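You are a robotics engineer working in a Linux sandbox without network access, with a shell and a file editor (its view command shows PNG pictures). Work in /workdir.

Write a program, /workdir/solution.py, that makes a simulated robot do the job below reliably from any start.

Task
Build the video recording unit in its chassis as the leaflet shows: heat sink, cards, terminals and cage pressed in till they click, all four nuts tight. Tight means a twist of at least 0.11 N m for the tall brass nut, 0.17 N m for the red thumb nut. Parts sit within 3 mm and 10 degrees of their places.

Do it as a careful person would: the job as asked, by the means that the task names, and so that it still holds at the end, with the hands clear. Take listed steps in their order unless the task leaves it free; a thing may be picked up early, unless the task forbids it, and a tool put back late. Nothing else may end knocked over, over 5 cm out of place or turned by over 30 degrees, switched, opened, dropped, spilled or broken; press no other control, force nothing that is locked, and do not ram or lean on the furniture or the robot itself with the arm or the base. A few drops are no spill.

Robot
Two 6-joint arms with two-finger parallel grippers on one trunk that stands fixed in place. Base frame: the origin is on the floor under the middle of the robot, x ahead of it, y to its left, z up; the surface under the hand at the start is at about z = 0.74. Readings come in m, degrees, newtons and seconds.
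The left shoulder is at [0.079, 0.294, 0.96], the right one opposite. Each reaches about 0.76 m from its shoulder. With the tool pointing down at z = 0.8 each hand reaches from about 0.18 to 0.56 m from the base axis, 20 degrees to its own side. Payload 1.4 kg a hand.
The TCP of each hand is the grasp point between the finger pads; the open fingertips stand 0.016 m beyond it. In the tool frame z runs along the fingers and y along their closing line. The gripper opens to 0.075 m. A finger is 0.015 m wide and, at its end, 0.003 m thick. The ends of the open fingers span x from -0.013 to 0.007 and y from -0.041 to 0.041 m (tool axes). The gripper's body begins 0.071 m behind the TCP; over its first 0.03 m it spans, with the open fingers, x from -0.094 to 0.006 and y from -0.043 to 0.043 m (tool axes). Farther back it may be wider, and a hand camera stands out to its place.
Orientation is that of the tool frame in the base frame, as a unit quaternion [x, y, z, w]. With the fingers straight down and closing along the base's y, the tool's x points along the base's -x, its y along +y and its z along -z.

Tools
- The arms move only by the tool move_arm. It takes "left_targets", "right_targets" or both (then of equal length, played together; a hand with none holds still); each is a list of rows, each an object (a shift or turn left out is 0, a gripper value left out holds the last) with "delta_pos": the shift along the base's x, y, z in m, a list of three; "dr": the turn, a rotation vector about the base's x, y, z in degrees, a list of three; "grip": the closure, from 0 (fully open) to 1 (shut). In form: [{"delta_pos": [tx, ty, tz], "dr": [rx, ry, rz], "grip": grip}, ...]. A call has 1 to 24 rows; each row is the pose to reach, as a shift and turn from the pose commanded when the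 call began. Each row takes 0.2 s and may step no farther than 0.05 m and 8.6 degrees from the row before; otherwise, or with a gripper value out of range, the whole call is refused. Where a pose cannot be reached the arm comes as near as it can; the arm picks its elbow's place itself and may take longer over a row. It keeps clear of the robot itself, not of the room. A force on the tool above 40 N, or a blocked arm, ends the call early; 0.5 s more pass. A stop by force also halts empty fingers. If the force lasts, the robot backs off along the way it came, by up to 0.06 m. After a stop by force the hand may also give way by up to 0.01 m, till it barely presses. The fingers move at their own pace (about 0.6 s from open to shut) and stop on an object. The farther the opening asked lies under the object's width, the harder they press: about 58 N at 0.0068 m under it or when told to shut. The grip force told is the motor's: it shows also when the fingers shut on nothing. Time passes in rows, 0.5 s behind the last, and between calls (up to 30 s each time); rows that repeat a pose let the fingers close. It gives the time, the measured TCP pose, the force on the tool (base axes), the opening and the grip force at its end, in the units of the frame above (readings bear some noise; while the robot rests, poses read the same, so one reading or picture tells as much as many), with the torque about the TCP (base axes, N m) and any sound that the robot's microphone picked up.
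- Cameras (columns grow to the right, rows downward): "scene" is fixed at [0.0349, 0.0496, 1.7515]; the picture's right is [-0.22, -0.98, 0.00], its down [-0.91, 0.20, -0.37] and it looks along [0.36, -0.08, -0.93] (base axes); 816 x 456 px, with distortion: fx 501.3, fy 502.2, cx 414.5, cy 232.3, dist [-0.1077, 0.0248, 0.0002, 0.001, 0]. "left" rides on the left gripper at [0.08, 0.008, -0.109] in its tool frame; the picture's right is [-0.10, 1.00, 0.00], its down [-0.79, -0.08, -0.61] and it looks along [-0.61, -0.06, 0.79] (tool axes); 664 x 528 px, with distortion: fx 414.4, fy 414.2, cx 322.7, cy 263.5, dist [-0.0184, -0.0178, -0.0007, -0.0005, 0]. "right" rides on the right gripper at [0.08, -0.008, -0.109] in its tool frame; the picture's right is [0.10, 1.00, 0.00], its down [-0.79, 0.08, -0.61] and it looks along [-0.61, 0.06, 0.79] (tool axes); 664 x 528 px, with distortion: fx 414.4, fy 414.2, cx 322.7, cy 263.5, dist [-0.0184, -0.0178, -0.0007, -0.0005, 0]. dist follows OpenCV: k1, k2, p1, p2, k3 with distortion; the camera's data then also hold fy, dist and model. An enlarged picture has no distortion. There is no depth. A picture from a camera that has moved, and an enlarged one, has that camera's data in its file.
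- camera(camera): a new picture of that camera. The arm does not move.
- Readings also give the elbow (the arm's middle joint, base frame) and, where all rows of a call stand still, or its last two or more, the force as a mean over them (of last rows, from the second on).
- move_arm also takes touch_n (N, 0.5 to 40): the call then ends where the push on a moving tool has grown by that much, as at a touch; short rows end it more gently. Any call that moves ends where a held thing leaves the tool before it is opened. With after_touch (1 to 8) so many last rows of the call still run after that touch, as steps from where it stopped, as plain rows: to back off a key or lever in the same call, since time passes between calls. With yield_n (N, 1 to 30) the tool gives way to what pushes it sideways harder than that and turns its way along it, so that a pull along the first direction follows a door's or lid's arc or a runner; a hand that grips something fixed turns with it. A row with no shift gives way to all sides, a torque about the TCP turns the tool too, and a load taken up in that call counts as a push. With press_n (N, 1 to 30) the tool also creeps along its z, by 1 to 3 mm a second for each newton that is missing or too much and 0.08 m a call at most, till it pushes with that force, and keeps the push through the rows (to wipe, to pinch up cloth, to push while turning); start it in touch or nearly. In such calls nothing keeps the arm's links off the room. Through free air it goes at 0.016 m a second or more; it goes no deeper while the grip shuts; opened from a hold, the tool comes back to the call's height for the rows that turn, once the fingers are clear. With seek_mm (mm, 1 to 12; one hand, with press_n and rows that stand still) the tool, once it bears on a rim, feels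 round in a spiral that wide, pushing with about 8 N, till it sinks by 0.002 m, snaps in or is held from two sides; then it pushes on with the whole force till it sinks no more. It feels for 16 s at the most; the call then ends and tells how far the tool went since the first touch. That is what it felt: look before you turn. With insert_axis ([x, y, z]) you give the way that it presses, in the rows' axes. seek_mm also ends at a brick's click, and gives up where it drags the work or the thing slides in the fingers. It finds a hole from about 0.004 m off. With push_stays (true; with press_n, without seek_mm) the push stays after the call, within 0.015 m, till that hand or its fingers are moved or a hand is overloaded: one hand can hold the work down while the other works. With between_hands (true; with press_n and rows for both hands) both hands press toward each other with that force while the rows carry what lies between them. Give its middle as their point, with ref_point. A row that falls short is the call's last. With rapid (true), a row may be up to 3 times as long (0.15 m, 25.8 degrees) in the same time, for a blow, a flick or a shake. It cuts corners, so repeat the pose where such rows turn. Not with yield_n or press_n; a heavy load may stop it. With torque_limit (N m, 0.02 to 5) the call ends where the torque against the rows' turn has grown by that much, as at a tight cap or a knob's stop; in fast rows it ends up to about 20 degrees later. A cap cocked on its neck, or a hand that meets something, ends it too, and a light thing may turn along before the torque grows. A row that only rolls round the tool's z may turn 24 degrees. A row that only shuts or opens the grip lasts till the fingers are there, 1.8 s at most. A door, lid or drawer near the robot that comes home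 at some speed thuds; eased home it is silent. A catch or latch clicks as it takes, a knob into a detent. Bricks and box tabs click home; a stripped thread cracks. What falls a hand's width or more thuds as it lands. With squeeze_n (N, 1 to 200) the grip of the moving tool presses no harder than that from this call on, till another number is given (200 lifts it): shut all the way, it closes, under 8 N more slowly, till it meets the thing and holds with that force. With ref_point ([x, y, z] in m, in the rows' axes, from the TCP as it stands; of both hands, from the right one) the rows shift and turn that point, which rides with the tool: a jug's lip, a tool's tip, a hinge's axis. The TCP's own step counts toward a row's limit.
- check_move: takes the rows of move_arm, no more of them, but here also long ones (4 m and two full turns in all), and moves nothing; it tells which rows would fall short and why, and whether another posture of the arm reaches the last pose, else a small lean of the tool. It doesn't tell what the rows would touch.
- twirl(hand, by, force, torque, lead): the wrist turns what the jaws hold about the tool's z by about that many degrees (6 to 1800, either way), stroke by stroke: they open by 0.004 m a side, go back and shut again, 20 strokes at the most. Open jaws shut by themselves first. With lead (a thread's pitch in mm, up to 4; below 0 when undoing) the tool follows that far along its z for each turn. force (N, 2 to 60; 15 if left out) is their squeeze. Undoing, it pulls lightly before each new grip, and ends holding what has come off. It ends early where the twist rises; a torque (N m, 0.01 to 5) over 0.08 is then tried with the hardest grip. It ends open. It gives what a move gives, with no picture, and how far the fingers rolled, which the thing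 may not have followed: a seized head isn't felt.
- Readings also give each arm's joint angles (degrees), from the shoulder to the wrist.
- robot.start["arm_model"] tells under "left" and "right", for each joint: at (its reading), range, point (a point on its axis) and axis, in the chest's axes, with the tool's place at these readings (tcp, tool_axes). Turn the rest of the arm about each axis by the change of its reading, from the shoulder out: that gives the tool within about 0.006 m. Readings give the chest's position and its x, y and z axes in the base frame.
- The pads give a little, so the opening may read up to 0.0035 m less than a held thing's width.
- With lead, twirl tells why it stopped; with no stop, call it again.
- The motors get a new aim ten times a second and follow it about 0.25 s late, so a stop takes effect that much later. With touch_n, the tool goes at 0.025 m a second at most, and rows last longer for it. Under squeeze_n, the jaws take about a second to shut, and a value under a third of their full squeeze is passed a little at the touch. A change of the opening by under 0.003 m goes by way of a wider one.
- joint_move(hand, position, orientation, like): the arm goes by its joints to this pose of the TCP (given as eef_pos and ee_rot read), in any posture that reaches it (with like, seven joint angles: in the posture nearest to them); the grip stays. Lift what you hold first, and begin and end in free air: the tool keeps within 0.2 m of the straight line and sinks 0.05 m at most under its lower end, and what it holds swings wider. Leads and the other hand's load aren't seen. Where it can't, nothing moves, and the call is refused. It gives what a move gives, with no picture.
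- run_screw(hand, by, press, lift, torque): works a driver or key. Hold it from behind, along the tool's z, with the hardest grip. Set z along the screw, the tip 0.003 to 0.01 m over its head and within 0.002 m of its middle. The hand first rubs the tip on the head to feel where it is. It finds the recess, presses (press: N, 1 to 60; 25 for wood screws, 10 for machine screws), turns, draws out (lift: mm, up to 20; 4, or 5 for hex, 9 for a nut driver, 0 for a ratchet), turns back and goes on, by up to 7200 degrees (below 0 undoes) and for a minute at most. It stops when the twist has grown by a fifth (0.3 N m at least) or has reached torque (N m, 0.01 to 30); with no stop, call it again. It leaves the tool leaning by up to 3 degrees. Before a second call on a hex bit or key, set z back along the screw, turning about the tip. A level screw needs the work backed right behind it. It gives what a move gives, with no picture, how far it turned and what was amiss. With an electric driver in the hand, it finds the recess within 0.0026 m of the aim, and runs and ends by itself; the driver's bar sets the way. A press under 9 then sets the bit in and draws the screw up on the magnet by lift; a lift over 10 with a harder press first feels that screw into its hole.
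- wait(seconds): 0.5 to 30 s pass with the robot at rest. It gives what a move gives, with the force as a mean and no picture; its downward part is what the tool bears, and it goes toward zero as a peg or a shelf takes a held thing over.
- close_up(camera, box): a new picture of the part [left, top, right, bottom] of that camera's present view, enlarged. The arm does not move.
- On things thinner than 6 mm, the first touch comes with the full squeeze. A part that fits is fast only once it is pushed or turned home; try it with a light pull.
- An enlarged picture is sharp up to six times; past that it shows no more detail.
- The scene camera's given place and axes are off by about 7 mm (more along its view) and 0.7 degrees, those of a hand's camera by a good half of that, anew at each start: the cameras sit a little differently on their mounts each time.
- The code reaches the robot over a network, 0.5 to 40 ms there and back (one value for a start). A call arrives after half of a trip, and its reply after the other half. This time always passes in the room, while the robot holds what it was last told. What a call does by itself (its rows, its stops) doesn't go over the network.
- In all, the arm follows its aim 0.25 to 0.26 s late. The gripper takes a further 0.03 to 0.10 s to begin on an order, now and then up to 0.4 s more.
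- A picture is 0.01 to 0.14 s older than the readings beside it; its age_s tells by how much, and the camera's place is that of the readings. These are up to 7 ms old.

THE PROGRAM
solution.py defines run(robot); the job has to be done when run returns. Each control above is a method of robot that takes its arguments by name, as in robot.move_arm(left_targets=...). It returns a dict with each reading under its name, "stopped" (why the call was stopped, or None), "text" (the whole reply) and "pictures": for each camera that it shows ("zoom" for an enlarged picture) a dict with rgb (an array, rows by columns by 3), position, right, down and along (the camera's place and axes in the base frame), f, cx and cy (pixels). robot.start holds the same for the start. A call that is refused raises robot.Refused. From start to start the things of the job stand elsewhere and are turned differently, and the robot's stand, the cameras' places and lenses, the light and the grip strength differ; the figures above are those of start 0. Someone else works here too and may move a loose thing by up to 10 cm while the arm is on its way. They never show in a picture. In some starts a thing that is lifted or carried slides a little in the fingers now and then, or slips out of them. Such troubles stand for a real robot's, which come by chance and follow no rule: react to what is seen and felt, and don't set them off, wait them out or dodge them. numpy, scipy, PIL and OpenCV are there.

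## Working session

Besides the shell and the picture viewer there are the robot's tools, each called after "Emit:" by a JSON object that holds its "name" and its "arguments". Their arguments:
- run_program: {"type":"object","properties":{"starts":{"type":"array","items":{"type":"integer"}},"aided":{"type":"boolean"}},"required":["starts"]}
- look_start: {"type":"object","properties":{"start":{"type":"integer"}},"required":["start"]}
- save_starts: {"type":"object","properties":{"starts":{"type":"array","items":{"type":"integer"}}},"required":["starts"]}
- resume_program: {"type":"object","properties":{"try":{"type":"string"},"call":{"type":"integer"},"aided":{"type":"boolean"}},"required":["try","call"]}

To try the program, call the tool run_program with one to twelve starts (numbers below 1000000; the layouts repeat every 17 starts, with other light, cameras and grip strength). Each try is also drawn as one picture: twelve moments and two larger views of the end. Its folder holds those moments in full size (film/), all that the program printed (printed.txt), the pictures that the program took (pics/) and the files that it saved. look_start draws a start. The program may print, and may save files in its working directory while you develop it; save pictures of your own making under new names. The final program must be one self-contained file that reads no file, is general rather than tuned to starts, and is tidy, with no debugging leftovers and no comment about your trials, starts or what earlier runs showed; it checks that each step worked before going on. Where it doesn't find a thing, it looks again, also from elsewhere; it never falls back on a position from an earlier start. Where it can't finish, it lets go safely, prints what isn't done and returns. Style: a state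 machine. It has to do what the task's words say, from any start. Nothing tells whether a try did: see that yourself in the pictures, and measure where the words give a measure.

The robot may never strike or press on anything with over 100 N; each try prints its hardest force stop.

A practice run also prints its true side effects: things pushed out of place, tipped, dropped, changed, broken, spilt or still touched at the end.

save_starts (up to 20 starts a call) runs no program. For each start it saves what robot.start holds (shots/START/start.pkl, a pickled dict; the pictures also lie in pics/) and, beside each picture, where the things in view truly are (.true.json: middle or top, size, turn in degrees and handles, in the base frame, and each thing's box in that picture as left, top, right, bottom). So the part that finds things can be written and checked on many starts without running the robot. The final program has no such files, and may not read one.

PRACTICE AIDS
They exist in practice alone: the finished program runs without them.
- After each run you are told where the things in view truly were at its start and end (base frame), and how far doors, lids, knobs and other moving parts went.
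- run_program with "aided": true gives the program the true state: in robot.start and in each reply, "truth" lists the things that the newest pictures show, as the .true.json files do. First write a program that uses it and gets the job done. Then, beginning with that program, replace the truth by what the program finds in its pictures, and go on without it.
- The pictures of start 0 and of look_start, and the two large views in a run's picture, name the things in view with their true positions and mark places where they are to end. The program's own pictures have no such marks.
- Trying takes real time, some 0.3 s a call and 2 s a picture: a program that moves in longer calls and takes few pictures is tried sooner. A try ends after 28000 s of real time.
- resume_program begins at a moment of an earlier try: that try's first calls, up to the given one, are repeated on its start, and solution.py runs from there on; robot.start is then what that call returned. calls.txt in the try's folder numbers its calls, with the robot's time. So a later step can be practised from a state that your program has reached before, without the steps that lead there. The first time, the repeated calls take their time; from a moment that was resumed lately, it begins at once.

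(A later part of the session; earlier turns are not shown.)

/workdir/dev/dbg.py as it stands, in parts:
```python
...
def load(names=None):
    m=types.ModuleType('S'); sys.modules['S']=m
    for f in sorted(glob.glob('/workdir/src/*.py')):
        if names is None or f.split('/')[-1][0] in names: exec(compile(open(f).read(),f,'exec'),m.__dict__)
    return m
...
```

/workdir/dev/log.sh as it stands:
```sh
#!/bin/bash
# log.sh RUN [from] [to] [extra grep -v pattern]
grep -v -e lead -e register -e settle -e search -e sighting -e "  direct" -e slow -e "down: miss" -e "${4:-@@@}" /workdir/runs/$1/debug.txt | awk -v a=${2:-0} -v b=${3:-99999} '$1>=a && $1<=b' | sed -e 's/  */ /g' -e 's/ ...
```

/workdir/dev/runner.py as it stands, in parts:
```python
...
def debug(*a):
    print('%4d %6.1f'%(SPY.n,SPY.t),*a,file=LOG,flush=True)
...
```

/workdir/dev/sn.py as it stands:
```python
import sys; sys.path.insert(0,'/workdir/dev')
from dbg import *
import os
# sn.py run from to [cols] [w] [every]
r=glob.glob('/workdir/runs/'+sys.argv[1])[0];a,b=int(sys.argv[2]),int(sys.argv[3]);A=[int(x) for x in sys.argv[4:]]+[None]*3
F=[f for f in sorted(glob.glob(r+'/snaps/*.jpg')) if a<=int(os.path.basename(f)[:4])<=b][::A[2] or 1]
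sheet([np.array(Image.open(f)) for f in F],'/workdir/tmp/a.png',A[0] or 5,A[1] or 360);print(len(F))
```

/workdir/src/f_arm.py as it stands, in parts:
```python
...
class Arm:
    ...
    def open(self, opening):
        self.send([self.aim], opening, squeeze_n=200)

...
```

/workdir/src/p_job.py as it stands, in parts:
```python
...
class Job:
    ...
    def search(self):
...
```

```bash
cd /workdir && cat src/d_kinematics.py; python - <<'E'
import re,numpy as np
for r in('025_start9','025_start3'):
    side='?';out={}
    for l in open(f'runs/{r}/debug.txt'):
        m=re.search(r'(plan [\d.]+|stroke) (left|right)',l)
        if m: side=m[2]
        m=re.search(r'settle \[(.*)\] ([\d.]+)',l)
        if m:
            v=np.array(m[1].split(),float);out.setdefault(side,[]).append((int(l.split()[0]),*v))
    for s,v in out.items():
        v=np.array(v);print(r,s,len(v),'sd',v[:,1:].std(0).round(1),'big',[(int(a[0]),a[3]) for a in v if np.abs(a[1:]).max()>4.5])
E
```

```text
# -------------------------------------------------------------------------------------------------- kinematics

SHOULDER, SHOULDER_OUT, UPPER, FORE, WRIST = np.array([60.0, 300.0, 960.0]), 20.0, 264.0, 252.24, 74.0
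FLANGE = np.array([-44.0, 0.0, -166.3])
JOINT_LOW = np.array([-115.0, -80.0, 16.0, -69.0, -82.0, -112.0])
JOINT_HIGH = np.array([115.0, 110.0, 145.0, 97.0, 82.0, 112.0])
DOWN = np.diag([-1.0, 1.0, -1.0])
TRUNK_ZONE = (162.0, 852.0)


def chain(side, q):
    """The tool's pose and each joint's point and axis (base frame) for joint angles: waist, shoulder, elbow,
    wrist pitch, wrist yaw and roll."""
    q = np.radians(q)
    out, across = np.array([np.cos(q[0]), np.sin(q[0]), 0]), np.array([-np.sin(q[0]), np.cos(q[0]), 0])
    lean = np.cumsum(q[1:4])[:, None]
    links = np.sin(lean) * out + np.cos(lean) * Z
    base = SHOULDER * (1, SIDES[side], 1)
    points = np.cumsum([base, SHOULDER_OUT * out, *(links * [[UPPER], [FORE], [WRIST]]), 0 * Z], axis=0)
    hinge = np.cos(lean[2]) * out - np.sin(lean[2]) * Z
    z, sideways = np.cos(q[4]) * links[2] + np.sin(q[4]) * across, np.cos(q[4]) * across - np.sin(q[4]) * links[2]
    R = np.array([np.cos(q[5]) * hinge + np.sin(q[5]) * sideways, np.cos(q[5]) * sideways - np.sin(q[5]) * hinge, z]).T
    return pose(points[4] - R @ FLANGE, R), points, np.array([Z, across, across, across, -hinge, z])


def forward(side, q):
    """The rotations and places (base frame) of the tool for a stack of joint angles."""
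    lean = np.cumsum(q[:, 1:4], 1)
    R = Rotation.from_euler("ZY", np.c_[q[:, 0], lean[:, 2]], degrees=True)
    R = (R * Rotation.from_euler("XZ", q[:, 4:] * (-1, 1), degrees=True)).as_matrix()
    out, up = (f(np.radians(lean)) @ (UPPER, FORE, WRIST) for f in (np.sin, np.cos))
    wrist = np.c_[(out + SHOULDER_OUT)[:, None] * np.c_[np.cos(np.radians(q[:, 0])), np.sin(np.radians(q[:, 0]))], up]
    return R, SHOULDER * (1, SIDES[side], 1) + wrist - R @ FLANGE


def trunk_room(side, q):
    """For a stack of postures: how far the hand stays from the zone that the robot keeps free round its trunk."""
    R, p = map(np.float32, forward(side, q))
    points, corners = hand_outline(side)
    room = (R[:, 0] @ corners.T).min(1) + p[:, 0] - TRUNK_ZONE[0]
    near = room < 20
    x, z = (R[near, k] @ points.T + p[near, k, None] for k in (0, 2))
    room[near] = np.maximum(x - TRUNK_ZONE[0], z - TRUNK_ZONE[1]).min(1)
    return room


@functools.cache
def hand_outline(side):
    """Points along the ridges of the hand, and those of them that span its hull."""
    ridges = [ridge for solid in finger_solids(WIDEST) + body_solids(side) for ridge in solid.ridges()]
    points = np.vstack([*ridges, along(ridges, 15)[0]])
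    points = np.float32(points[np.unique(np.floor(points / 14), axis=0, return_index=True)[1]])
    return points, points[ConvexHull(points).vertices]


def joints(side, T):
    """Joint angles for tool poses (base frame; one or a stack). Out of reach, the elbow's angle is 0."""
    x, z = T[..., :3, 0], T[..., :3, 2]
    w = T[..., :3, 3] + T[..., :3, :3] @ FLANGE - SHOULDER * (1, SIDES[side], 1)
    waist = np.arctan2(w[..., 1], w[..., 0])
    c, s = np.cos(waist), np.sin(waist)
    yaw = np.arcsin(np.clip(c * z[..., 1] - s * z[..., 0], -1, 1))
    lean = np.arctan2(c * z[..., 0] + s * z[..., 1], z[..., 2]) % (2 * np.pi)
    u = np.hypot(w[..., 0], w[..., 1]) - SHOULDER_OUT - WRIST * np.sin(lean)
    v = w[..., 2] - WRIST * np.cos(lean)
    elbow = np.arccos(np.clip((u * u + v * v - UPPER ** 2 - FORE ** 2) / (2 * UPPER * FORE), -1, 1))
    shoulder = np.arctan2(u, v) - np.arctan2(FORE * np.sin(elbow), UPPER + FORE * np.cos(elbow))
    x_out, x_across = c * x[..., 0] + s * x[..., 1], c * x[..., 1] - s * x[..., 0]
    roll = np.arctan2(np.cos(yaw) * x_across - np.sin(yaw) * (np.sin(lean) * x_out + np.cos(lean) * x[..., 2]),
                      np.cos(lean) * x_out - np.sin(lean) * x[..., 2])
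    return np.degrees(np.stack([waist, shoulder, elbow, lean - shoulder - elbow, yaw, roll], -1))


def leeway(q):
    """Degrees by which the joint nearest to its limit stays inside it."""
    return np.minimum(q - JOINT_LOW, JOINT_HIGH - q).min(-1)


def jacobian(side, q, point=None):
    """Shift (mm) of the TCP or another point of the tool, and turn (degrees), for a degree of each joint."""
    T, points, axes = chain(side, q)
    return np.vstack([np.radians(np.cross(axes, (T[:3, 3] if point is None else point) - points)).T, axes.T])
025_start9 left 143 sd [2.9 2.7 7.6] big [(845, np.float64(13.2)), (846, np.float64(11.7)), (851, np.float64(1.2)), (852, np.float64(2.1)), (866, np.float64(-22.0)), (885, np.float64(9.3)), (886, np.float64(6.0)), (891, np.float64(6.8)), (902, np.float64(-15.0)), (922, np.float64(14.1)), (928, np.float64(3.9)), (939, np.float64(-19.7)), (958, np.float64(13.2)), (959, np.float64(10.2)), (964, np.float64(3.9)), (979, np.float64(-22.3)), (997, np.float64(11.6)), (998, np.float64(9.6)), (1003, np.float64(5.1)), (1004, np.float64(7.1)), (1017, np.float64(-22.7)), (1037, np.float64(15.2)), (1038, np.float64(5.5)), (1043, np.float64(5.3)), (1044, np.float64(-2.8)), (1054, np.float64(-19.8)), (1074, np.float64(15.6)), (1075, np.float64(5.3)), (1080, np.float64(4.2)), (1091, np.float64(-20.5)), (1126, np.float64(14.1)), (1127, np.float64(8.0)), (1132, np.float64(5.5)), (1133, np.float64(2.3)), (1143, np.float64(-21.2)), (1164, np.float64(9.9)), (1165, np.float64(9.1)), (1170, np.float64(6.7)), (1171, np.float64(2.5)), (1181, np.float64(-20.4)), (1199, np.float64(12.9)), (1200, np.float64(6.4)), (1205, np.float64(7.3)), (1216, np.float64(-22.1)), (1235, np.float64(10.7)), (1236, np.float64(9.8)), (1241, np.float64(5.0)), (1256, np.float64(-19.6)),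 (1275, np.float64(14.4)), (1276, np.float64(8.0)), (1281, np.float64(3.0))]
025_start9 right 39 sd [2.2 1.4 6.5] big [(388, np.float64(8.7)), (389, np.float64(-5.4)), (393, np.float64(-4.8)), (394, np.float64(5.9)), (654, np.float64(5.6)), (679, np.float64(-4.6)), (690, np.float64(5.7)), (705, np.float64(7.5)), (706, np.float64(-11.8)), (787, np.float64(12.1)), (789, np.float64(-12.1)), (806, np.float64(20.6)), (812, np.float64(0.8)), (827, np.float64(-19.0))]
025_start3 left 161 sd [1.6 2.5 3.6] big [(791, np.float64(6.3)), (807, np.float64(-8.2)), (840, np.float64(16.1)), (860, np.float64(-12.0)), (1053, np.float64(3.1)), (1169, np.float64(1.4)), (1190, np.float64(20.0)), (1191, np.float64(18.5)), (1195, np.float64(-2.9)), (1196, np.float64(-3.6)), (1199, np.float64(-4.1)), (1200, np.float64(-3.4)), (1211, np.float64(7.1)), (1212, np.float64(4.9)), (1216, np.float64(-11.1)), (1217, np.float64(-10.4)), (1220, np.float64(-10.9)), (1221, np.float64(-9.0))]
```

```bash
cd /workdir && ls runs/025_start9/pics | grep json | sed -n '88,110p' | tr '\n' ' '; python - <<'E'
import json,glob
for f in sorted(glob.glob('/workdir/runs/025_start9/pics/*.json')):
    n=int(f.split('/')[-1].split('_')[0])
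    if 388<=n<=407 or 774<=n<=790: d=json.load(open(f));print(f.split('/')[-1],d.get('position'),d.get('along'),d.get('age_s'))
E
cat src/j_bench.py | sed -n 1,140p
```

```text
1092_left.json 1093_zoom.json 1095_left.json 1096_zoom.json 1106_left.json 1107_zoom.json 110_left.json 1111_left.json 1112_zoom.json 1116_left.json 1117_zoom.json 111_zoom.json 1123_left.json 1124_zoom.json 1126_left.json 1127_zoom.json 1129_left.json 1130_zoom.json 1132_left.json 1133_zoom.json 1143_left.json 1144_zoom.json 1148_left.json 774_right.json [0.2272, 0.2094, 1.0532] [0.6522, -0.0212, -0.7578] 0.084
776_right.json [0.2654, -0.1624, 1.0353] [0.4266, -0.4831, -0.7646] 0.087
778_right.json [0.2028, -0.0505, 1.0817] [0.3294, -0.1121, -0.9375] 0.111
781_left.json [0.3834, 0.2959, 1.0469] [0.6394, -0.4283, -0.6386] 0.091
783_left.json [0.2334, 0.4586, 1.0085] [0.2395, -0.6059, -0.7586] 0.087
785_left.json [0.3771, 0.1294, 1.0498] [0.6983, -0.389, -0.6008] 0.112
787_left.json [0.6286, 0.2023, 1.0373] [-0.1878, -0.6645, -0.7233] 0.098
788_zoom.json [0.6285, 0.2022, 1.0375] [-0.1875, -0.6644, -0.7235] 0.096

# ------------------------------------------------------------------------------------------- what lies where

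# For each kind of part: how many there are, the colours that give it away and the least area (mm^2) of each.
SIGNS = {"lid": (1, {"black": 6000}), "board": (1, {"pcb": 1500}), "cage": (1, {"teal": 1500}),
         "disk": (2, {"label": 2000}), "filter": (1, {"blue": 100}), "memory card": (1, {"blue": 150}),
         "power card": (1, {"red": 40, "yellow": 40}), "fan": (1, {"black": 200}), "heat sink": (1, {"steel": 150}),
         "coin cell": (1, {"steel": 50}), "terminal": (2, {"green": 60}), "brass nut": (2, {"brass": 60}),
         "red nut": (2, {"red": 100})}
KEPT_IN = {"disk a": "disk", "disk b": "disk", "filter": "filter", "memory card": "memory card", "coin cell": "coin cell"}
FIELD_CELL = 2.5
FIELD = np.stack(np.meshgrid(np.arange(-315, 150, FIELD_CELL), np.arange(-365, 430, FIELD_CELL), [0], indexing="ij"), -1)[:, :, 0]
CELLS_SEARCHED = FIELD[4::6, 4::6].reshape(-1, 3)
FOG = Model([box((-330, 140), (-380, 430), (0, 92), "fog")])
OFF_TABLE = Model([box((-900, TABLE_FRONT - 3), (-900, 900), (TABLE_Z - 2, TABLE_Z), "floor")])


class Thing:
    """A part, its pose in the world (in the tool's frame while it is held) and the eye that found it there.
    A part that is aloft may lie on other things, so that it takes two pictures to tell its height."""

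    def __init__(self, kind, T, eye=None, aloft=False):
        self.kind, self.T, self.eye, self.aloft = kind, T, eye, aloft
        self.seated = self.located = False

    @property
    def model(self):
        return MODELS[self.kind]

    @property
    def middle(self):
        return apply(self.T, self.model.middle)


def silhouettes(view, covers):
    """The pixels that these models take up."""
    mask = np.zeros(view.size[::-1], np.uint8)
    for model, T in covers:
        local = inv(view.T) @ T
        for solid in model.solids:
            q = apply(local, solid.corners)
            front, behind = q[q[:, 2] > 15], q[q[:, 2] <= 15]
            if len(front):
                a, b = np.repeat(front, len(behind), 0), np.tile(behind, (len(front), 1))
                q = np.vstack([front, a + (b - a) * (a[:, 2:] - 15) / (a[:, 2:] - b[:, 2:])])
                cv2.fillConvexPoly(mask, cv2.convexHull((view.centre + view.f * q[:, :2] / q[:, 2:]).astype(np.int32)), 1)
    return cv2.dilate(mask, np.ones((7, 7))) > 0


def on_field(view, image, z):
    """A picture's values at the cells of the field, taken at that height; 0 outside the picture."""
    return cv2.remap(np.float32(image), np.float32(view.pixels(FIELD + z * Z)), None, cv2.INTER_LINEAR)


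def leads(kind, view, odds, free, base=0.0, apart=1.7):
    """The places where the colours of a kind of part show, the likeliest first, so many of its radii apart."""
    model = MODELS[kind]
    z = base + min(model.high[2] / 2, 8 if model.radius < 60 else 40)
    size = int(1.3 * model.radius / FIELD_CELL) | 1
    strength = np.min([cv2.boxFilter(on_field(view, np.clip(2.5 * odds[..., COLOURS.index(colour)] - 0.75, 0, 1) * free, z),
                                     -1, (size, size), normalize=False) * FIELD_CELL ** 2 / area
                       for colour, area in SIGNS[kind][1].items()], 0)
    strength = cv2.blur(strength, (size // 2 | 1,) * 2)
    places = []
    while strength.max() > 1 and len(places) < 150:
        place = FIELD[np.unravel_index(strength.argmax(), strength.shape)]
        places.append(place + z * Z)
        strength[np.linalg.norm(FIELD - place, axis=2) < apart * model.radius] = 0
    return places


def around(place, radius):
    return place + radius * np.vstack([np.eye(3), -np.eye(3)])


def overlap(a, b):
    """Whether one part, as the eye that found it saw it, lies mostly within the outline of another."""
    return a.eye is not None and b.model.hides(apply(inv(b.T), a.eye), apply(inv(b.T) @ a.T, a.model.skin), 4).mean() > 0.7


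class Bench:
    """The parts that are known to lie on the table or to sit in the unit."""

    def __init__(self, kit):
        self.trunk = inv(kit)
        self.things = [Thing(kind, pose((*HOLDERS[holder][0], 0))) for holder, kind in KEPT_IN.items()]
        self.looks, self.misses, self.cache = [], [], {}

    def loose(self, kind):
        return [thing for thing in self.things if thing.kind == kind and not thing.seated]

    def missing(self, kind):
        return SIGNS[kind][0] - sum(thing.kind == kind for thing in self.things)

    def forget(self, thing):
        """A part is gone from its place, so what earlier pictures covered counts no more."""
        self.things, self.looks = [other for other in self.things if other is not thing], []

    def remembered(self, name, things, make):
        key = [(thing.kind, thing.T.tobytes()) for thing in things]
        if self.cache.get(name, [None])[0] != key:
            self.cache.pop(name, None)
            self.cache[name] = key, make([(thing.model, thing.T) for thing in things])
        return self.cache[name][1]

    def relief(self, but=None):
        return self.remembered(("relief", but is None), [thing for thing in self.things if thing is not but],
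                               lambda models: Relief([*models, (TRUNK, self.trunk)]))

    def fog(self):
        """The relief to keep to while parts may lie anywhere."""
        return self.remembered("fog", [thing for thing in self.things if thing.seated],
                               lambda models: Relief([*models, (FOG, HERE), (TRUNK, self.trunk)]))

    def unit(self):
        """The mat and the chassis with what has been built in."""
        def joined(models):
            return Model(KIT.solids + [solid.moved(T) for model, T in models for solid in model.solids],
                         [apply(T, mark) for model, T in models for mark in model.marks], 2.0)

        return self.remembered("unit", [thing for thing in self.things if thing.seated], joined)

    def covers(self, eye, place, radius, but=None):
        """The pieces of things that may stand between the eye and a ball."""
        covers = []
        for model, T in [(CHASSIS, HERE), (FIXTURES, HERE), (TRUNK_SEEN, self.trunk)] + [
                (thing.model, thing.T) for thing in self.things if thing is not but]:
            middles, way = apply(T, model.balls[0]) - eye, place - eye
            share = np.clip(middles @ way / (way @ way), 0, 1)
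            near = np.linalg.norm(middles - np.outer(share, way), axis=1) < model.balls[1] + radius * share + 3
            if near.any():
                covers.append((Model([solid for solid, keep in zip(model.solids, near) if keep], halo=0.4), T))
        return covers

    def look(self, arm, points=None):
        """A picture, enlarged to some points if any are given, with its pose corrected by the fixed things in sight."""
        view = arm.picture()
        views = [view] if points is None else [view, arm.picture(points)]
        score = register(arm, views, [(thing.model, thing.T) for thing in self.things if not thing.seated], self.unit())
        if score and len(arm.whites) < 5:
```

```bash
cd /workdir && cat runs/025_start9/pics/788_zoom.json; echo; python - <<'E'
import json,glob,numpy as np
fs=sorted(glob.glob('/workdir/runs/025_start9/pics/*.json'),key=lambda f:int(f.split('/')[-1].split('_')[0]))
prev=None;k=0
for f in fs:
    d=json.load(open(f));n=int(f.split('/')[-1].split('_')[0])
    if 'zoom' in f and prev is not None:
        dd=1000*(np.array(d['position'])-prev['position']);a=np.degrees(np.linalg.norm(np.array(d['along'])-prev['along']))
        if np.abs(dd).max()>0.6 and a<8: print(f.split('/')[-1],dd.round(1),round(a,2))
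    prev=d
print(len(fs))
import pickle
E
ls runs/025_start9/snaps | sed -n '40,75p' | tr '\n' ' '
```

```text
{"position": [0.6285, 0.2022, 1.0375], "right": [0.6768, -0.6212, 0.395], "down": [-0.7119, -0.4155, 0.5662], "along": [-0.1875, -0.6644, -0.7235], "f": 1463.4, "cx": 47.7, "cy": 12.1, "age_s": 0.096}
004_zoom.json [ 18.4 278.2  -1.1] 6.37
074_zoom.json [-0.2 -1.1  0. ] 0.05
135_zoom.json [-0.2 -0.1 -0.8] 0.1
450_zoom.json [-1.4 -0.6 -1.4] 0.34
466_zoom.json [1.1 1.5 7.2] 1.0
693_zoom.json [ 0.4  0.9 -0.4] 0.05
731_zoom.json [1.3 0.5 1. ] 0.21
1041_zoom.json [ 0.3  1.  -0.2] 0.08
430
0416_040.jpg 0417_041.jpg 0421_042.jpg 0422_043.jpg 0423_044.jpg 0424_045.jpg 0432_046.jpg 0432_047.jpg 0438_048.jpg 0445_049.jpg 0449_050.jpg 0457_051.jpg 0460_052.jpg 0468_053.jpg 0472_054.jpg 0476_055.jpg 0486_056.jpg 0489_057.jpg 0497_058.jpg 0500_059.jpg 0504_060.jpg 0508_061.jpg 0519_062.jpg 0522_063.jpg 0529_064.jpg 0533_065.jpg 0541_066.jpg 0544_067.jpg 0551_068.jpg 0559_069.jpg 0567_070.jpg 0571_071.jpg 0578_072.jpg 0581_073.jpg 0588_074.jpg 0591_075.jpg 
```

```bash
cd /workdir && python - <<'E'
import json,glob,numpy as np
fs=sorted(glob.glob('/workdir/runs/025_start9/pics/*.json'),key=lambda f:int(f.split('/')[-1].split('_')[0]))
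for f in fs:
    d=json.load(open(f));n=int(f.split('/')[-1].split('_')[0])
    if 440<=n<=480: print(f.split('/')[-1],d['position'],d['along'],d['age_s'])
E
python dev/sn.py 025_start9 384 406 3 520; ls runs/024_start0; head -c 1500 runs/024_start0/calls.txt
```

```text
441_right.json [0.4434, -0.0374, 0.8782] [0.8731, 0.097, -0.4777] 0.097
442_zoom.json [0.4434, -0.0374, 0.8782] [0.8731, 0.0971, -0.4777] 0.09
445_right.json [0.4411, -0.0359, 0.8643] [0.8699, 0.0606, -0.4894] 0.113
446_zoom.json [0.4409, -0.0355, 0.8642] [0.8701, 0.0614, -0.4891] 0.096
449_right.json [0.4475, -0.0283, 0.8594] [0.8938, 0.0788, -0.4415] 0.096
450_zoom.json [0.4461, -0.0289, 0.858] [0.8913, 0.0781, -0.4468] 0.089
455_right.json [0.4474, -0.028, 0.8822] [0.9027, 0.0847, -0.422] 0.085
456_zoom.json [0.4475, -0.0281, 0.8822] [0.9027, 0.0845, -0.4219] 0.102
458_right.json [0.5884, -0.1248, 0.9915] [-0.2948, 0.5267, -0.7973] 0.102
459_zoom.json [0.5883, -0.1249, 0.9916] [-0.2947, 0.5267, -0.7973] 0.095
462_right.json [0.459, 0.0589, 1.0069] [0.4115, -0.4818, -0.7736] 0.093
463_zoom.json [0.4594, 0.0584, 1.0067] [0.4109, -0.4826, -0.7734] 0.109
465_right.json [0.3485, 0.0985, 1.0665] [0.514, -0.4317, -0.7413] 0.093
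466_zoom.json [0.3496, 0.1, 1.0737] [0.5272, -0.4208, -0.7382] 0.095
467_zoom.json [0.35, 0.0998, 1.0737] [0.5269, -0.4211, -0.7382] 0.113
471_right.json [0.5883, -0.0975, 1.0379] [-0.3011, 0.3723, -0.878] 0.094
472_zoom.json [0.5883, -0.0975, 1.0379] [-0.301, 0.3723, -0.878] 0.089
473_zoom.json [0.5884, -0.0976, 1.0379] [-0.3009, 0.3723, -0.878] 0.087
474_zoom.json [0.5884, -0.0976, 1.0379] [-0.3009, 0.3723, -0.878] 0.108
475_zoom.json [0.5884, -0.0976, 1.0379] [-0.3009, 0.3723, -0.878] 0.1
478_right.json [0.4744, 0.0552, 1.0265] [0.3713, -0.4262, -0.8249] 0.108
479_zoom.json [0.4744, 0.0552, 1.0265] [0.3713, -0.4262, -0.8249] 0.091
5
calls.txt
debug.txt
end.pkl
film
film.png
pics
printed.txt
probe.pkl
solution.py
states
trace.pkl
1 3.5 s move_arm
2 3.6 s check_move
3 3.6 s check_move
4 3.6 s check_move
5 3.7 s check_move
6 3.7 s check_move
7 3.7 s check_move
8 3.8 s check_move
9 3.8 s check_move
10 3.8 s check_move
11 3.9 s check_move
12 3.9 s check_move
13 3.9 s check_move
14 4.0 s check_move
15 4.0 s check_move
16 4.0 s check_move
17 4.0 s check_move
18 4.1 s check_move
19 4.1 s check_move
20 4.2 s check_move
21 4.2 s check_move
22 4.2 s check_move
23 4.2 s check_move
24 4.3 s check_move
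25 4.3 s check_move
26 4.3 s check_move
27 4.4 s check_move
28 4.4 s check_move
29 4.5 s check_move
30 4.5 s check_move
31 4.5 s check_move
32 4.6 s check_move
33 4.6 s check_move
34 4.6 s check_move
35 4.7 s check_move
36 4.7 s check_move
37 4.7 s check_move
38 4.8 s check_move
39 4.8 s check_move
40 4.8 s check_move
41 4.9 s check_move
42 4.9 s check_move
43 4.9 s check_move
44 5.0 s check_move
45 5.0 s check_move
46 5.0 s check_move
47 5.1 s check_move
48 5.1 s check_move
49 5.1 s check_move
50 5.2 s check_move
51 5.2 s check_move
52 5.2 s check_move
53 5.3 s check_move
54 5.3 s check_move
55 5.3 s check_move
56 5.4 s check_move
57 5.4 s check_move
58 5.5 s check_move
59 5.5 s check_move
60 5.5 s check_move
61 5.6 s check_move
62 5.6 s check_move
63 5.6 s check_move
64 5.7 s check_move
65 5.7 s check_move
66 5.7 s check_move
67 5.8 s check_move
68 5.8 s check_move
69 5.8 s check_move
70 5.9 s check_move
71 5.9 s check_move
72 5.9 s check_move
73 6.0 s check_move
74 6.0 s check_move
75 6.0 s check_move
76 6.1 s ch
```

View /workdir/tmp/a.png

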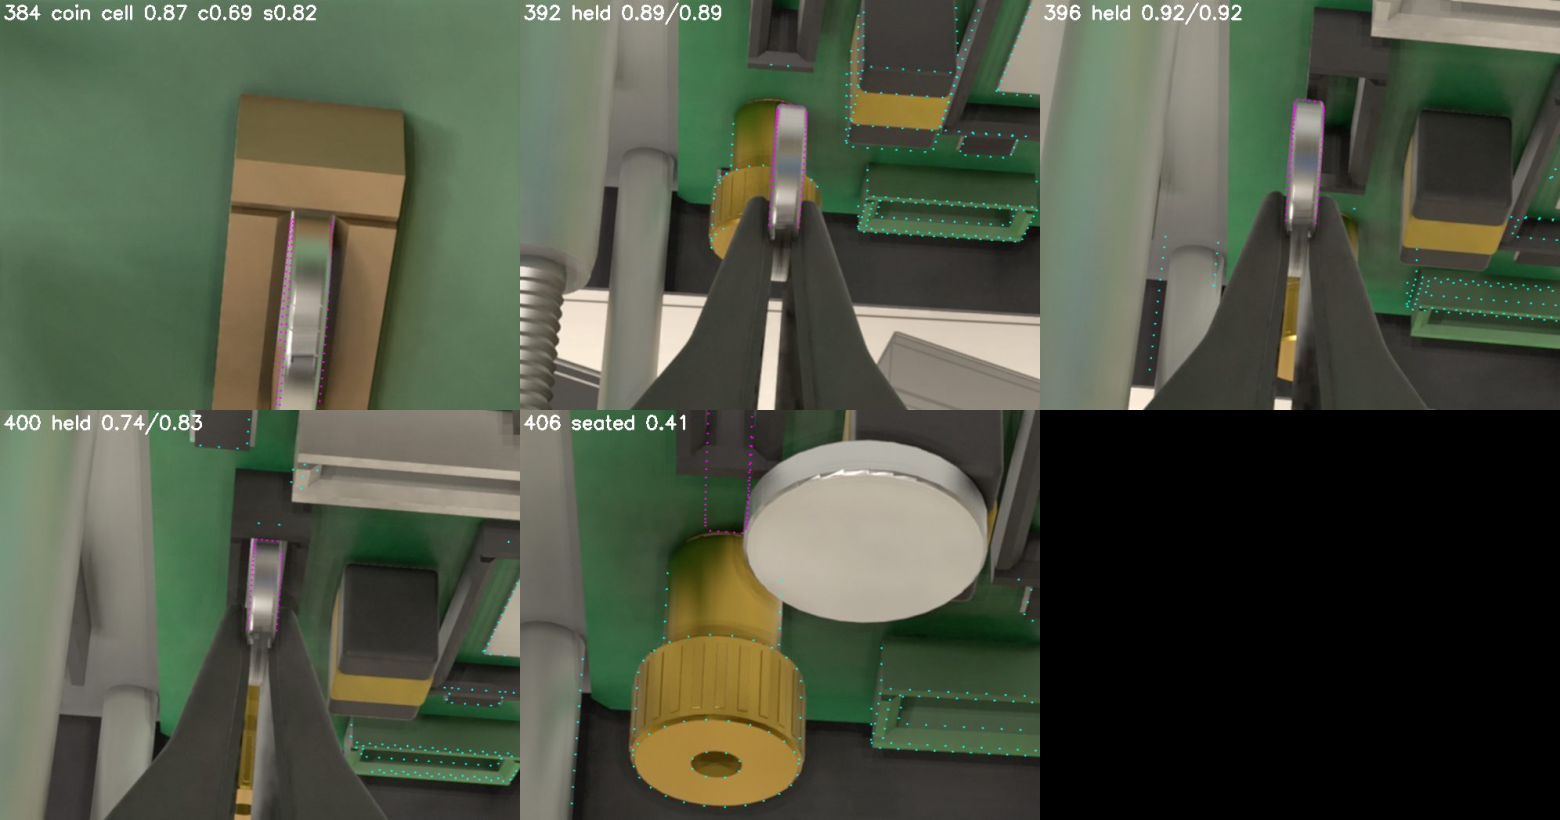

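```bash
cd /workdir && ls -d runs/*/calls.txt | tr '\n' ' '; f=$(ls runs/019_*/calls.txt | head -1); sed -n '95,135p' $f | tr '\n' ';'; echo; cat runs/025_start9/debug.txt | awk '$1>=406 && $1<=424' | cut -c1-140 | sed 's/  */ /g'
```

```text
runs/002_start0/calls.txt runs/003_start0/calls.txt runs/004_start0/calls.txt runs/004_start3/calls.txt runs/005_start8/calls.txt runs/005_start9/calls.txt runs/006_start3/calls.txt runs/006_start8/calls.txt runs/007_start0/calls.txt runs/007_start12/calls.txt runs/007_start3/calls.txt runs/007_start8/calls.txt runs/008_start14/calls.txt runs/008_start6/calls.txt runs/008_start9/calls.txt runs/009_start2/calls.txt runs/009_start3/calls.txt runs/010_start12/calls.txt runs/010_start16/calls.txt runs/010_start3/calls.txt runs/010_start6/calls.txt runs/011_start0/calls.txt runs/011_start1/calls.txt runs/011_start10/calls.txt runs/011_start11/calls.txt runs/011_start13/calls.txt runs/011_start14/calls.txt runs/011_start2/calls.txt runs/011_start4/calls.txt runs/011_start5/calls.txt runs/011_start7/calls.txt runs/011_start8/calls.txt runs/011_start9/calls.txt runs/012_start0/calls.txt runs/012_start1/calls.txt runs/012_start12/calls.txt runs/012_start13/calls.txt runs/012_start14/calls.txt runs/012_start16/calls.txt runs/012_start2/calls.txt runs/012_start3/calls.txt runs/012_start5/calls.txt runs/012_start6/calls.txt runs/012_start7/calls.txt runs/012_start9/calls.txt runs/013_start5/calls.txt runs/013_start6/calls.txt runs/014_start6/calls.txt runs/015_start5/calls.txt runs/016_start6/calls.txt runs/017_start6/calls.txt runs/018_start6/calls.txt runs/019_start10/calls.txt runs/019_start11/calls.txt runs/019_start12/calls.txt runs/019_start15/calls.txt runs/019_start4/calls.txt runs/019_start6/calls.txt runs/019_start8/calls.txt runs/020_start6/calls.txt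 runs/021_start6/calls.txt runs/022_start6/calls.txt runs/023_start15/calls.txt runs/024_start0/calls.txt runs/024_start12/calls.txt runs/024_start13/calls.txt runs/024_start3/calls.txt 95 131.0 s camera;96 131.0 s close_up;97 133.0 s move_arm;98 134.0 s move_arm;99 134.1 s camera;100 134.1 s close_up;101 137.3 s move_arm;102 138.1 s move_arm;103 138.1 s camera;104 138.1 s close_up;105 142.3 s move_arm;106 142.3 s camera;107 142.4 s close_up;108 143.5 s move_arm;109 144.2 s move_arm;110 144.9 s move_arm;111 145.7 s move_arm;112 146.8 s move_arm;113 147.8 s move_arm;114 149.2 s move_arm;115 150.1 s move_arm;116 150.2 s camera;117 150.2 s close_up;118 154.8 s move_arm;119 154.8 s camera;120 154.9 s close_up;121 157.8 s move_arm;122 159.3 s move_arm;123 160.3 s move_arm;124 161.9 s move_arm;125 163.2 s move_arm;126 166.1 s move_arm;127 166.1 s camera;128 166.1 s close_up;129 169.2 s move_arm;130 169.9 s move_arm;131 170.0 s camera;132 170.0 s close_up;133 171.2 s move_arm;134 172.0 s move_arm;135 172.7 s move_arm;
 406 761.6 true [4.0, 5.8, 27.0] yaw -76.0 tilt 90 [25.0, 28.0]
 406 761.6 register 0.60 n760 shift 1.3 miss [-0.3 -1.9 -0.3 -0. 0.2 -0.1] 
 406 761.6 seated 0.41 c0.36 s0.46 n54 off [ 0.3 0.5 0.6 0.8 -0. -0. ]
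 406 761.6 search right gains [44, 44] missing []
 409 767.3 true [4.0, 5.8, 27.0] yaw -76.0 tilt 90 [25.0, 28.0]
 409 767.3 register 0.59 n879 shift 1.5 miss [ 3.1 0. -2.6 0.3 -0.1 0.3] 
 409 767.3 search right gains [43, 43] missing []
 413 774.7 true [4.0, 5.8, 27.0] yaw -76.0 tilt 90 [25.0, 28.0]
 413 774.7 register 0.63 n989 shift 1.4 miss [ 2.9 -1. 0.4 -0.1 0.4 -0.1] 
 413 774.7 located 0.49 c0.00 s0.00 at [ 3.7 -13.4 -4.4] up [-0.3 0.25 0.92]
 413 774.7 search right gains [186, 221] missing ['coin cell']
 415 777.9 register 0.56 n468 shift 1.4 miss [ 0.9 -1.4 -2.8 -0.4 0.9 0.1] 
 416 777.9 lead coin cell at [-248. -12. 8.]: 0.26 c0.21 s1.00
 417 777.9 lead coin cell at [-248. 22. 8.]: 0.49 c0.30 s1.00
 417 777.9 search right gains [33, 40] missing ['coin cell']
 420 786.1 register 0.56 n438 shift 1.4 miss [-1.5 0.6 0.6 -0.5 -0.2 0.1] 
 421 786.1 lead coin cell at [ -15. -115. 8.]: 0.08 c0.50 s1.00
 422 786.1 lead coin cell at [ -32. -115. 8.]: 0.40 c0.35 s1.00
 423 786.1 rummage coin cell at [ 2. 0. 20.]: 0.88 c0.83 s0.30
 424 786.1 rummage coin cell at [ 5. 10. 20.]: 0.87 c0.85 s0.86
 424 786.1 search right gains [47, 45] missing []
```

```bash
cd /workdir && grep -e "stroke [0-9]" -e " test " runs/025_start3/debug.txt | awk '$1<383' | sed 's/  */ /g' | cut -c1-90 | sed -n '33,42p;70,82p'; W=140 dev/log.sh 025_start3 382 864 "closed:" | grep -v -e "at grip" -e "push [0-9]*:.*[0-9] $" -e "held.*[0-9]\] $" -e "true" | head -150
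```

```text
 306 552.7 stroke 105 twist 0.03 off [ 1. -0.8 0. -0.3 -0.1 0. ] sq 39.1 
 308 561.2 stroke 210 twist -0.01 off [ 0.1 -0.4 0.1 -0.3 0.3 0.4] sq 39.1 
 310 570.0 stroke 315 twist 0.02 off [ 0.2 -1. 0.4 -0.1 0.1 0.1] sq 38.0 
 312 578.5 stroke 420 twist -0.01 off [ 0.2 -0.5 0.5 -0.1 -0. -0.1] sq 38.9 
 314 587.0 stroke 525 twist -0.01 off [ 0.5 -0.7 -0.2 -0.1 0.1 0.4] sq 37.5 
 316 595.5 stroke 630 twist 0.01 off [ 0.1 -0.5 -0. -0.1 0.4 0.3] sq 38.0 
 325 609.3 test 735 twists [-0.01 -0. -0.03 0.02 0.05 0.02 0.02 -0.01] sq 37.9 
 327 618.0 stroke 840 twist 0.00 off [-0.2 -0.2 -0.6 -0. 0.1 -0. ] sq 38.6 
 329 626.6 stroke 945 twist 0.01 off [-0.4 0.2 -0.6 0. 0.2 0.2] sq 40.8 
 331 634.9 stroke 1050 twist 0.00 off [ 0.5 -0.6 0. 0.1 0.3 0.3] sq 38.4 
 382 757.4 seated 0.79 c0.85 s1.00 n202 off [0.4 0.1 1.6 -0.4 0.5 -0.]
 382 757.4 == coin cell [-6. -5. 11.6]
 382 757.4 plan 0.9 left w3 lean 0>18 onto seat [-170. 78. 10.] > [-3. -5. 12.]
 385 761.4 seen 0.87 c0.58 s0.97 moved 0.1 0.9
 396 778.2 lowered to 1.1: [0.5 -0.8 0.7 0. -0. -0.4] 
 400 779.8 held 0.85/0.92 n18 from anchor [-0.1 0.1 0.2 -0.2 -0.1 0.1] SLID
 400 779.8 seen at [-1.5 0.6 -1. 0.1 0. 0.2]
 406 784.6 seated 0.91 c0.83 s0.91 n93 off [-0.2 0.2 -0.4 3.8 0. -0.5]
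 406 784.6 == heat sink [6. 39. 12.6]
 419 814.1 plan 1.4 left w32 lean 9>9 onto seat [-222. 166. 9.] > [6. 39. 13.]
 422 820.5 seen 0.85 c0.75 s1.00 moved 1.0 0.2
 430 832.5 lowered to 0.0: [-0.4 -0.8 -0.1 0.1 -0.1 -0.1] snap
 431 833.2 push 2: off [0.6 0.2 -0.8] turn [0.1 -0.1 -0.1] F [-9. 2.2 3.3] w 31.2 snap
 437 837.4 seated 0.87 c0.84 s1.00 n1235 off [0.2 0.2 0.3 0.2 0.3 -0.1]
 437 837.4 == power card [20. 77. 11.6]
 437 837.4 plan 16.9 left w42 lean 11>12 onto ground [-149. 307. 4.] > [-133. 333. -6.]
 440 843.6 seen 0.87 c0.77 s1.00 moved 6.4 13.1
 440 843.6 plan 28.1 left w32 lean 10>27 onto ground [-150. 307. -2.] > [-242. 392. -5.]
 443 856.9 seen 0.88 c0.67 s1.00 moved 0.6 2.7
 452 869.7 held 0.84/0.84 n410 from anchor [0.2 0.1 0.3 0.6 -0. -0.] 
 453 872.2 lowered to 0.0: [-0.3 -0.1 1.3 -0.2 0.1 -0.4] 
 457 876.5 plan 6.4 left w42 lean 33>57 onto seat [-226. 388. -5.] > [20. 77. 12.]
 460 880.2 seen 0.89 c0.70 s1.00 moved 2.4 0.8
 471 894.8 held 0.84/0.84 n380 from anchor [0.1 0. -0.3 0.2 1.9 0.] 
 476 901.2 lowered to 1.0: [-0.4 -0.4 5.6 0. 0.1 0.2] 
 479 901.9 held 0.82/0.82 n302 from anchor [0.2 0. -0.1 0.2 0.9 0.] 
 479 901.9 seen at [-0.9 0.5 6.7 -1.2 -0. 0.1]
 480 908.4 wiggle: off [-1. 1.1 -0.1] turn [-0.2 -0. 0.1] 
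 483 909.1 seen at [-0.7 0.2 6.1 -0.3 0.1 0.4]
 487 917.1 push 15: off [-2.3 0.7 -3.4] turn [0.7 0.3 -0.] F [1.2 0.2 12.5] w 41.1 snap
 493 921.9 seated 0.76 c0.71 s0.66 n371 off [-0.8 0. 0.1 -0.4 -0.2 -0.3]
 493 921.9 == memory card [-28. 27. 11.6]
 493 921.9 plan 1.0 left w4 lean 21>21 onto seat [-75. 168. 14.] > [-28. 27. 12.]
 496 930.5 seen 0.82 c0.73 s0.74 moved 0.2 0.2
 507 956.2 lowered to 1.1: [0.6 0.9 5.5 0.1 -0.2 -0.2] 
 510 956.9 seen at [-0.6 -0.8 6.3 -0.7 0.1 -0.2]
 511 966.2 wiggle: off [-0.2 -0.2 0.] turn [-0.1 0.1 -0.1] 
 514 967.0 seen at [-0.6 -1.2 6. -0.5 0.2 -0.2]
 519 971.3 push 18: off [-2.7 -1.2 -2.] turn [-0.1 0.1 -0.5] F [-0.6 1.3 15.7] w 3.7 snap
 525 975.9 seated 0.78 c0.80 s0.70 n449 off [-0.6 0.2 -0.2 0.6 -0. -0.3]
 525 975.9 == terminal [46. 57. 11.6]
 525 975.9 plan 0.8 left w10 lean 12>12 onto seat [-139. 245. 9.] > [46. 57. 12.]
 528 982.7 seen 0.87 c0.80 s0.99 moved 1.4 0.4
 540 998.3 lowered to 0.0: [0.3 -0.5 4. 0. -0.1 -0.1] 
 543 999.0 seen at [-0.2 -0.3 0.2 -0.5 -0.3 -0.]
 544 1000.6 push 6: off [-0.6 -1.4 -1.6] turn [0.1 -0. -0.3] F [1. 0. 4.2] w 8.9 snap
 550 1004.9 seated 0.86 c0.81 s0.82 n434 off [-0.2 -0.1 0.4 1.2 0.2 -0.8]
 550 1004.9 == terminal [46. 25. 11.6]
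 550 1004.9 plan 1.4 left w24 lean 12>12 onto seat [-131. 109. 9.] > [46. 25. 12.]
 553 1008.1 seen 0.83 c0.75 s1.00 moved 2.6 0.2
 565 1025.6 lowered to 0.0: [0.2 -0.3 -0.1 -0. -0.1 -0.1] 
 567 1027.3 push 2: off [0.2 -0.2 -0.5] turn [-0. -0.2 -0.1] F [3.7 -1.9 -0.7] w 22.7 snap
 573 1032.9 seated 0.83 c0.85 s0.87 n375 off [0.1 0.1 0.1 0.4 -0.5 0.2]
 573 1032.9 == fan [-48. 40. 6.]
 573 1032.9 plan 0.7 left w40 lean 9>9 onto seat [-214. 222. 20.] > [-48. 40. 46.]
 576 1039.1 seen 0.70 c0.85 s1.00 moved 0.6 0.7
 585 1060.6 held 0.67/0.93 n312 from anchor [-11.4 -0. 15.3 -0.2 -26.7 0.1] SLID
 585 1060.6 plan 8.2 left w40 lean 30>30 onto ground [-214. 222. 20.] > [-116. 181. -0.]
 589 1069.6 lowered to 0.0: [0.6 -1. -0.6 -0.2 -0.2 0.1] 
 593 1073.7 plan 0.6 left w40 lean 3>3 onto seat [-116. 181. 20.] > [-48. 40. 46.]
 596 1076.6 seen 0.71 c0.82 s1.00 moved 16.6 89.9
 596 1076.6 plan 10.5 left w40 lean 39>48 onto ground [-114. 175. 5.] > [-130. 217. 0.]
 599 1082.2 seen 0.76 c0.82 s1.00 moved 0.8 0.1
 609 1096.2 held 0.70/0.86 n322 from anchor [-11.8 -0. -1.9 -0.1 17.3 -0.] SLID
 612 1098.0 held 0.82/0.90 n271 from anchor [3. 0. 12.7 0. 2.4 0.1] SLID
 615 1099.7 held 0.93/0.93 n144 from anchor [-0.2 0. 0.5 -0. -0.3 0.] 
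 616 1101.9 lowered to 0.0: [0.2 0.3 -1.8 0.2 0. -0.1] 
 620 1106.1 plan 0.6 left w40 lean 3>3 onto seat [-130. 216. 20.] > [-48. 40. 46.]
 624 1114.0 seen 0.69 c0.82 s1.00 moved 19.3 89.8
 624 1114.0 plan 12.0 left w40 lean 33>54 onto ground [-130. 204. 5.] > [-39. 257. 0.]
 628 1124.1 seen 0.91 c0.77 s1.00 moved 0.4 0.3
 637 1137.9 lowered to 0.0: [-0.9 -0.2 0.3 0. 0.5 -0.] 
 641 1142.0 plan 0.6 left w40 lean 3>3 onto seat [-39. 258. 20.] > [-48. 40. 46.]
 644 1146.1 seen 0.73 c0.84 s1.00 moved 2.5 0.2
 653 1157.1 held 0.65/0.83 n317 from anchor [-14.9 -0.1 22.1 -0.1 -33. 0.1] SLID
 653 1157.1 plan 8.2 left w40 lean 30>30 onto ground [-41. 256. 20.] > [-120. 235. -0.]
 657 1166.9 lowered to 0.0: [-1.8 -0.4 -1.3 -0. 0.3 0.2] 
 661 1171.1 plan 0.6 left w40 lean 3>3 onto seat [-120. 235. 20.] > [-48. 40. 46.]
 665 1178.7 seen 0.77 c0.76 s1.00 moved 15.3 89.9
 665 1178.7 plan 11.0 left w40 lean 39>48 onto ground [-121. 233. 5.] > [-218. 239. 0.]
 669 1189.8 seen 0.75 c0.79 s0.98 moved 1.1 0.2
 679 1203.2 held 0.68/0.80 n328 from anchor [-5.3 0. 3.8 -0.4 19.7 0.1] SLID
 682 1205.0 held 0.80/0.89 n142 from anchor [-6.5 0.1 -5.7 0.2 -1.9 -0.8] SLID
 686 1208.7 lowered to 0.0: [-0.6 0.1 1.1 -0. 0.3 -0.1] 
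 690 1212.8 plan 0.6 left w40 lean 3>3 onto seat [-219. 239. 20.] > [-48. 40. 46.]
 693 1215.2 seen 0.83 c0.82 s0.75 moved 27.4 89.8
 693 1215.2 plan 13.2 left w40 lean 33>54 onto ground [-239. 250. 5.] > [-88. -37. 0.]
 696 1225.8 seen 0.90 c0.80 s1.00 moved 0.3 0.2
 705 1241.7 lowered to 0.0: [-1.1 2.5 -0.1 0.6 0.2 0.] 
 709 1245.9 plan 0.6 left w40 lean 6>6 onto seat [-87. -37. 20.] > [-48. 40. 6.]
 712 1250.1 seen 0.73 c0.83 s1.00 moved 3.6 0.3
 721 1263.1 lowered to 8.0: [-0. 0.4 7.3 0.1 -0.1 0.2] 
 725 1265.2 seen at [0.7 0.6 -0.3 0.1 -0.8 -0.1]
 731 1271.3 seated 0.73 c0.86 s0.85 n272 off [0.2 0.5 0. 0.2 0.3 -0.4]
 731 1271.3 == filter [-58. 40. 6.]
 731 1271.3 plan 0.5 left w3 lean 0>0 onto seat [-195. 18. 28.] > [-58. 40. 6.]
 734 1277.0 seen 0.77 c0.81 s0.94 moved 0.3 0.6
 742 1288.4 held 0.82/0.83 n244 from anchor [-1.4 -0.2 -0.3 0.4 -0.3 1.] 
 747 1295.4 lowered to 7.7: [0.3 -0.3 10. -0.1 -0. -0.2] 
 751 1297.7 seen at [0.2 -0.8 -1.6 -1.2 0. 0.6]
 757 1302.6 seated 0.83 c0.86 s0.97 n334 off [-0.4 0.1 -0.3 -0.2 0.9 -0.2]
 757 1302.6 == cage [0. -60. 6.]
 757 1302.6 plan 0.6 left w4 lean 3>3 onto seat [-160. -71. 20.] > [0. -60. 6.]
 760 1309.5 seen 0.77 c0.89 s1.00 moved 1.5 0.3
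 771 1328.8 held 0.70/0.71 n850 from anchor [-0.9 0. -1. 0.3 -0.2 0.] 
 772 1334.4 lowered to 3.0: [0.6 -0.7 0.9 -0.2 -0.3 0.] 
 776 1336.0 held 0.70/0.70 n797 from anchor [-0.8 -0. -1. 0.3 -0.4 0.] 
 776 1336.0 seen at [0.5 -0.2 -0.4 0.1 -0.5 0.]
 777 1338.0 push 6: off [-0.6 -0.5 -2.9] turn [0.4 -0.1 -0.1] F [-7.4 4.6 4.8] w 3.1 snap
 783 1342.3 seated 0.72 c0.87 s0.64 n1319 off [0.2 -0.3 -0.2 0.1 -0. -0.]
 783 1342.3 == disk [0. -44. 8.7]
 783 1342.3 plan 0.5 left w15 lean 0>0 onto seat [-160. -157. 35.] > [0. -44. 9.]
 786 1348.6 seen 0.85 c0.88 s0.97 moved 0.6 0.3
 800 1376.6 lowered to 13.3: [-2.2 -0.3 15.5 -0.3 0.4 -0.] 
 804 1379.3 held 0.79/0.79 n186 from anchor [-0.3 0.4 0.8 -0.2 0.4 -0.] 
 804 1379.3 seen at [0.1 -0.1 0.6 -0. -0.6 0.4]
 811 1391.2 seated 0.86 c0.89 s0.90 n237 off [-0.5 -0.6 -0.7 -0.4 0.4 0.2]
 811 1391.2 == disk [0. -76. 8.7]
 811 1391.2 plan 0.6 left w15 lean 3>3 onto seat [-160. -222. 35.] > [0. -76. 9.]
 814 1397.4 seen 0.85 c0.89 s0.96 moved 0.6 0.3
 823 1417.2 lowered to 13.3: [-2. 2.4 7.5 0.5 0.5 0.2] 
 827 1419.3 held 0.70/0.72 n160 from anchor [0.3 0.1 1.2 -0.9 0.6 -0.] 
 827 1419.3 seen at [-0.4 1. -0.4 0.5 -0.2 0.6]
 833 1425.3 seated 0.81 c0.89 s0.88 n270 off [-0.3 -0.6 -1. -0.6 0.1 -0.1]
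 833 1425.3 == lid [0. 0. 20.]
 833 1425.3 plan 3.0 left w28 lean 36>36 onto seat [8. -225. 41.] > [0. 0. 20.]
 836 1430.8 seen 0.83 c0.84 s0.41 moved 2.2 0.4
 849 1451.7 lowered to 7.0: [-3.1 -1. 11.7 -0.3 0.4 0.3] 
 852 1452.5 seen at [-3.4 -1.7 11.1 -0.4 0.5 0.6]
 853 1457.9 wiggle: off [-1.5 2.9 -6.4] turn [0.8 0.2 -0.] 
 857 1459.8 seen at [-0.2 1. -1. 0.3 0. -0.]
 864 1468.6 seated 0.86 c0.85 s0.37 n881 off [1.3 -0.3 -1. -0.4 -0.3 -0.7]
 864 1468.6 == red nut [53. -24.5 86.]
 864 1468.6 plan 2.5 left w24 lean 13>3 onto seat [-254. -97. 8.] > [53. -24. 86.]
```

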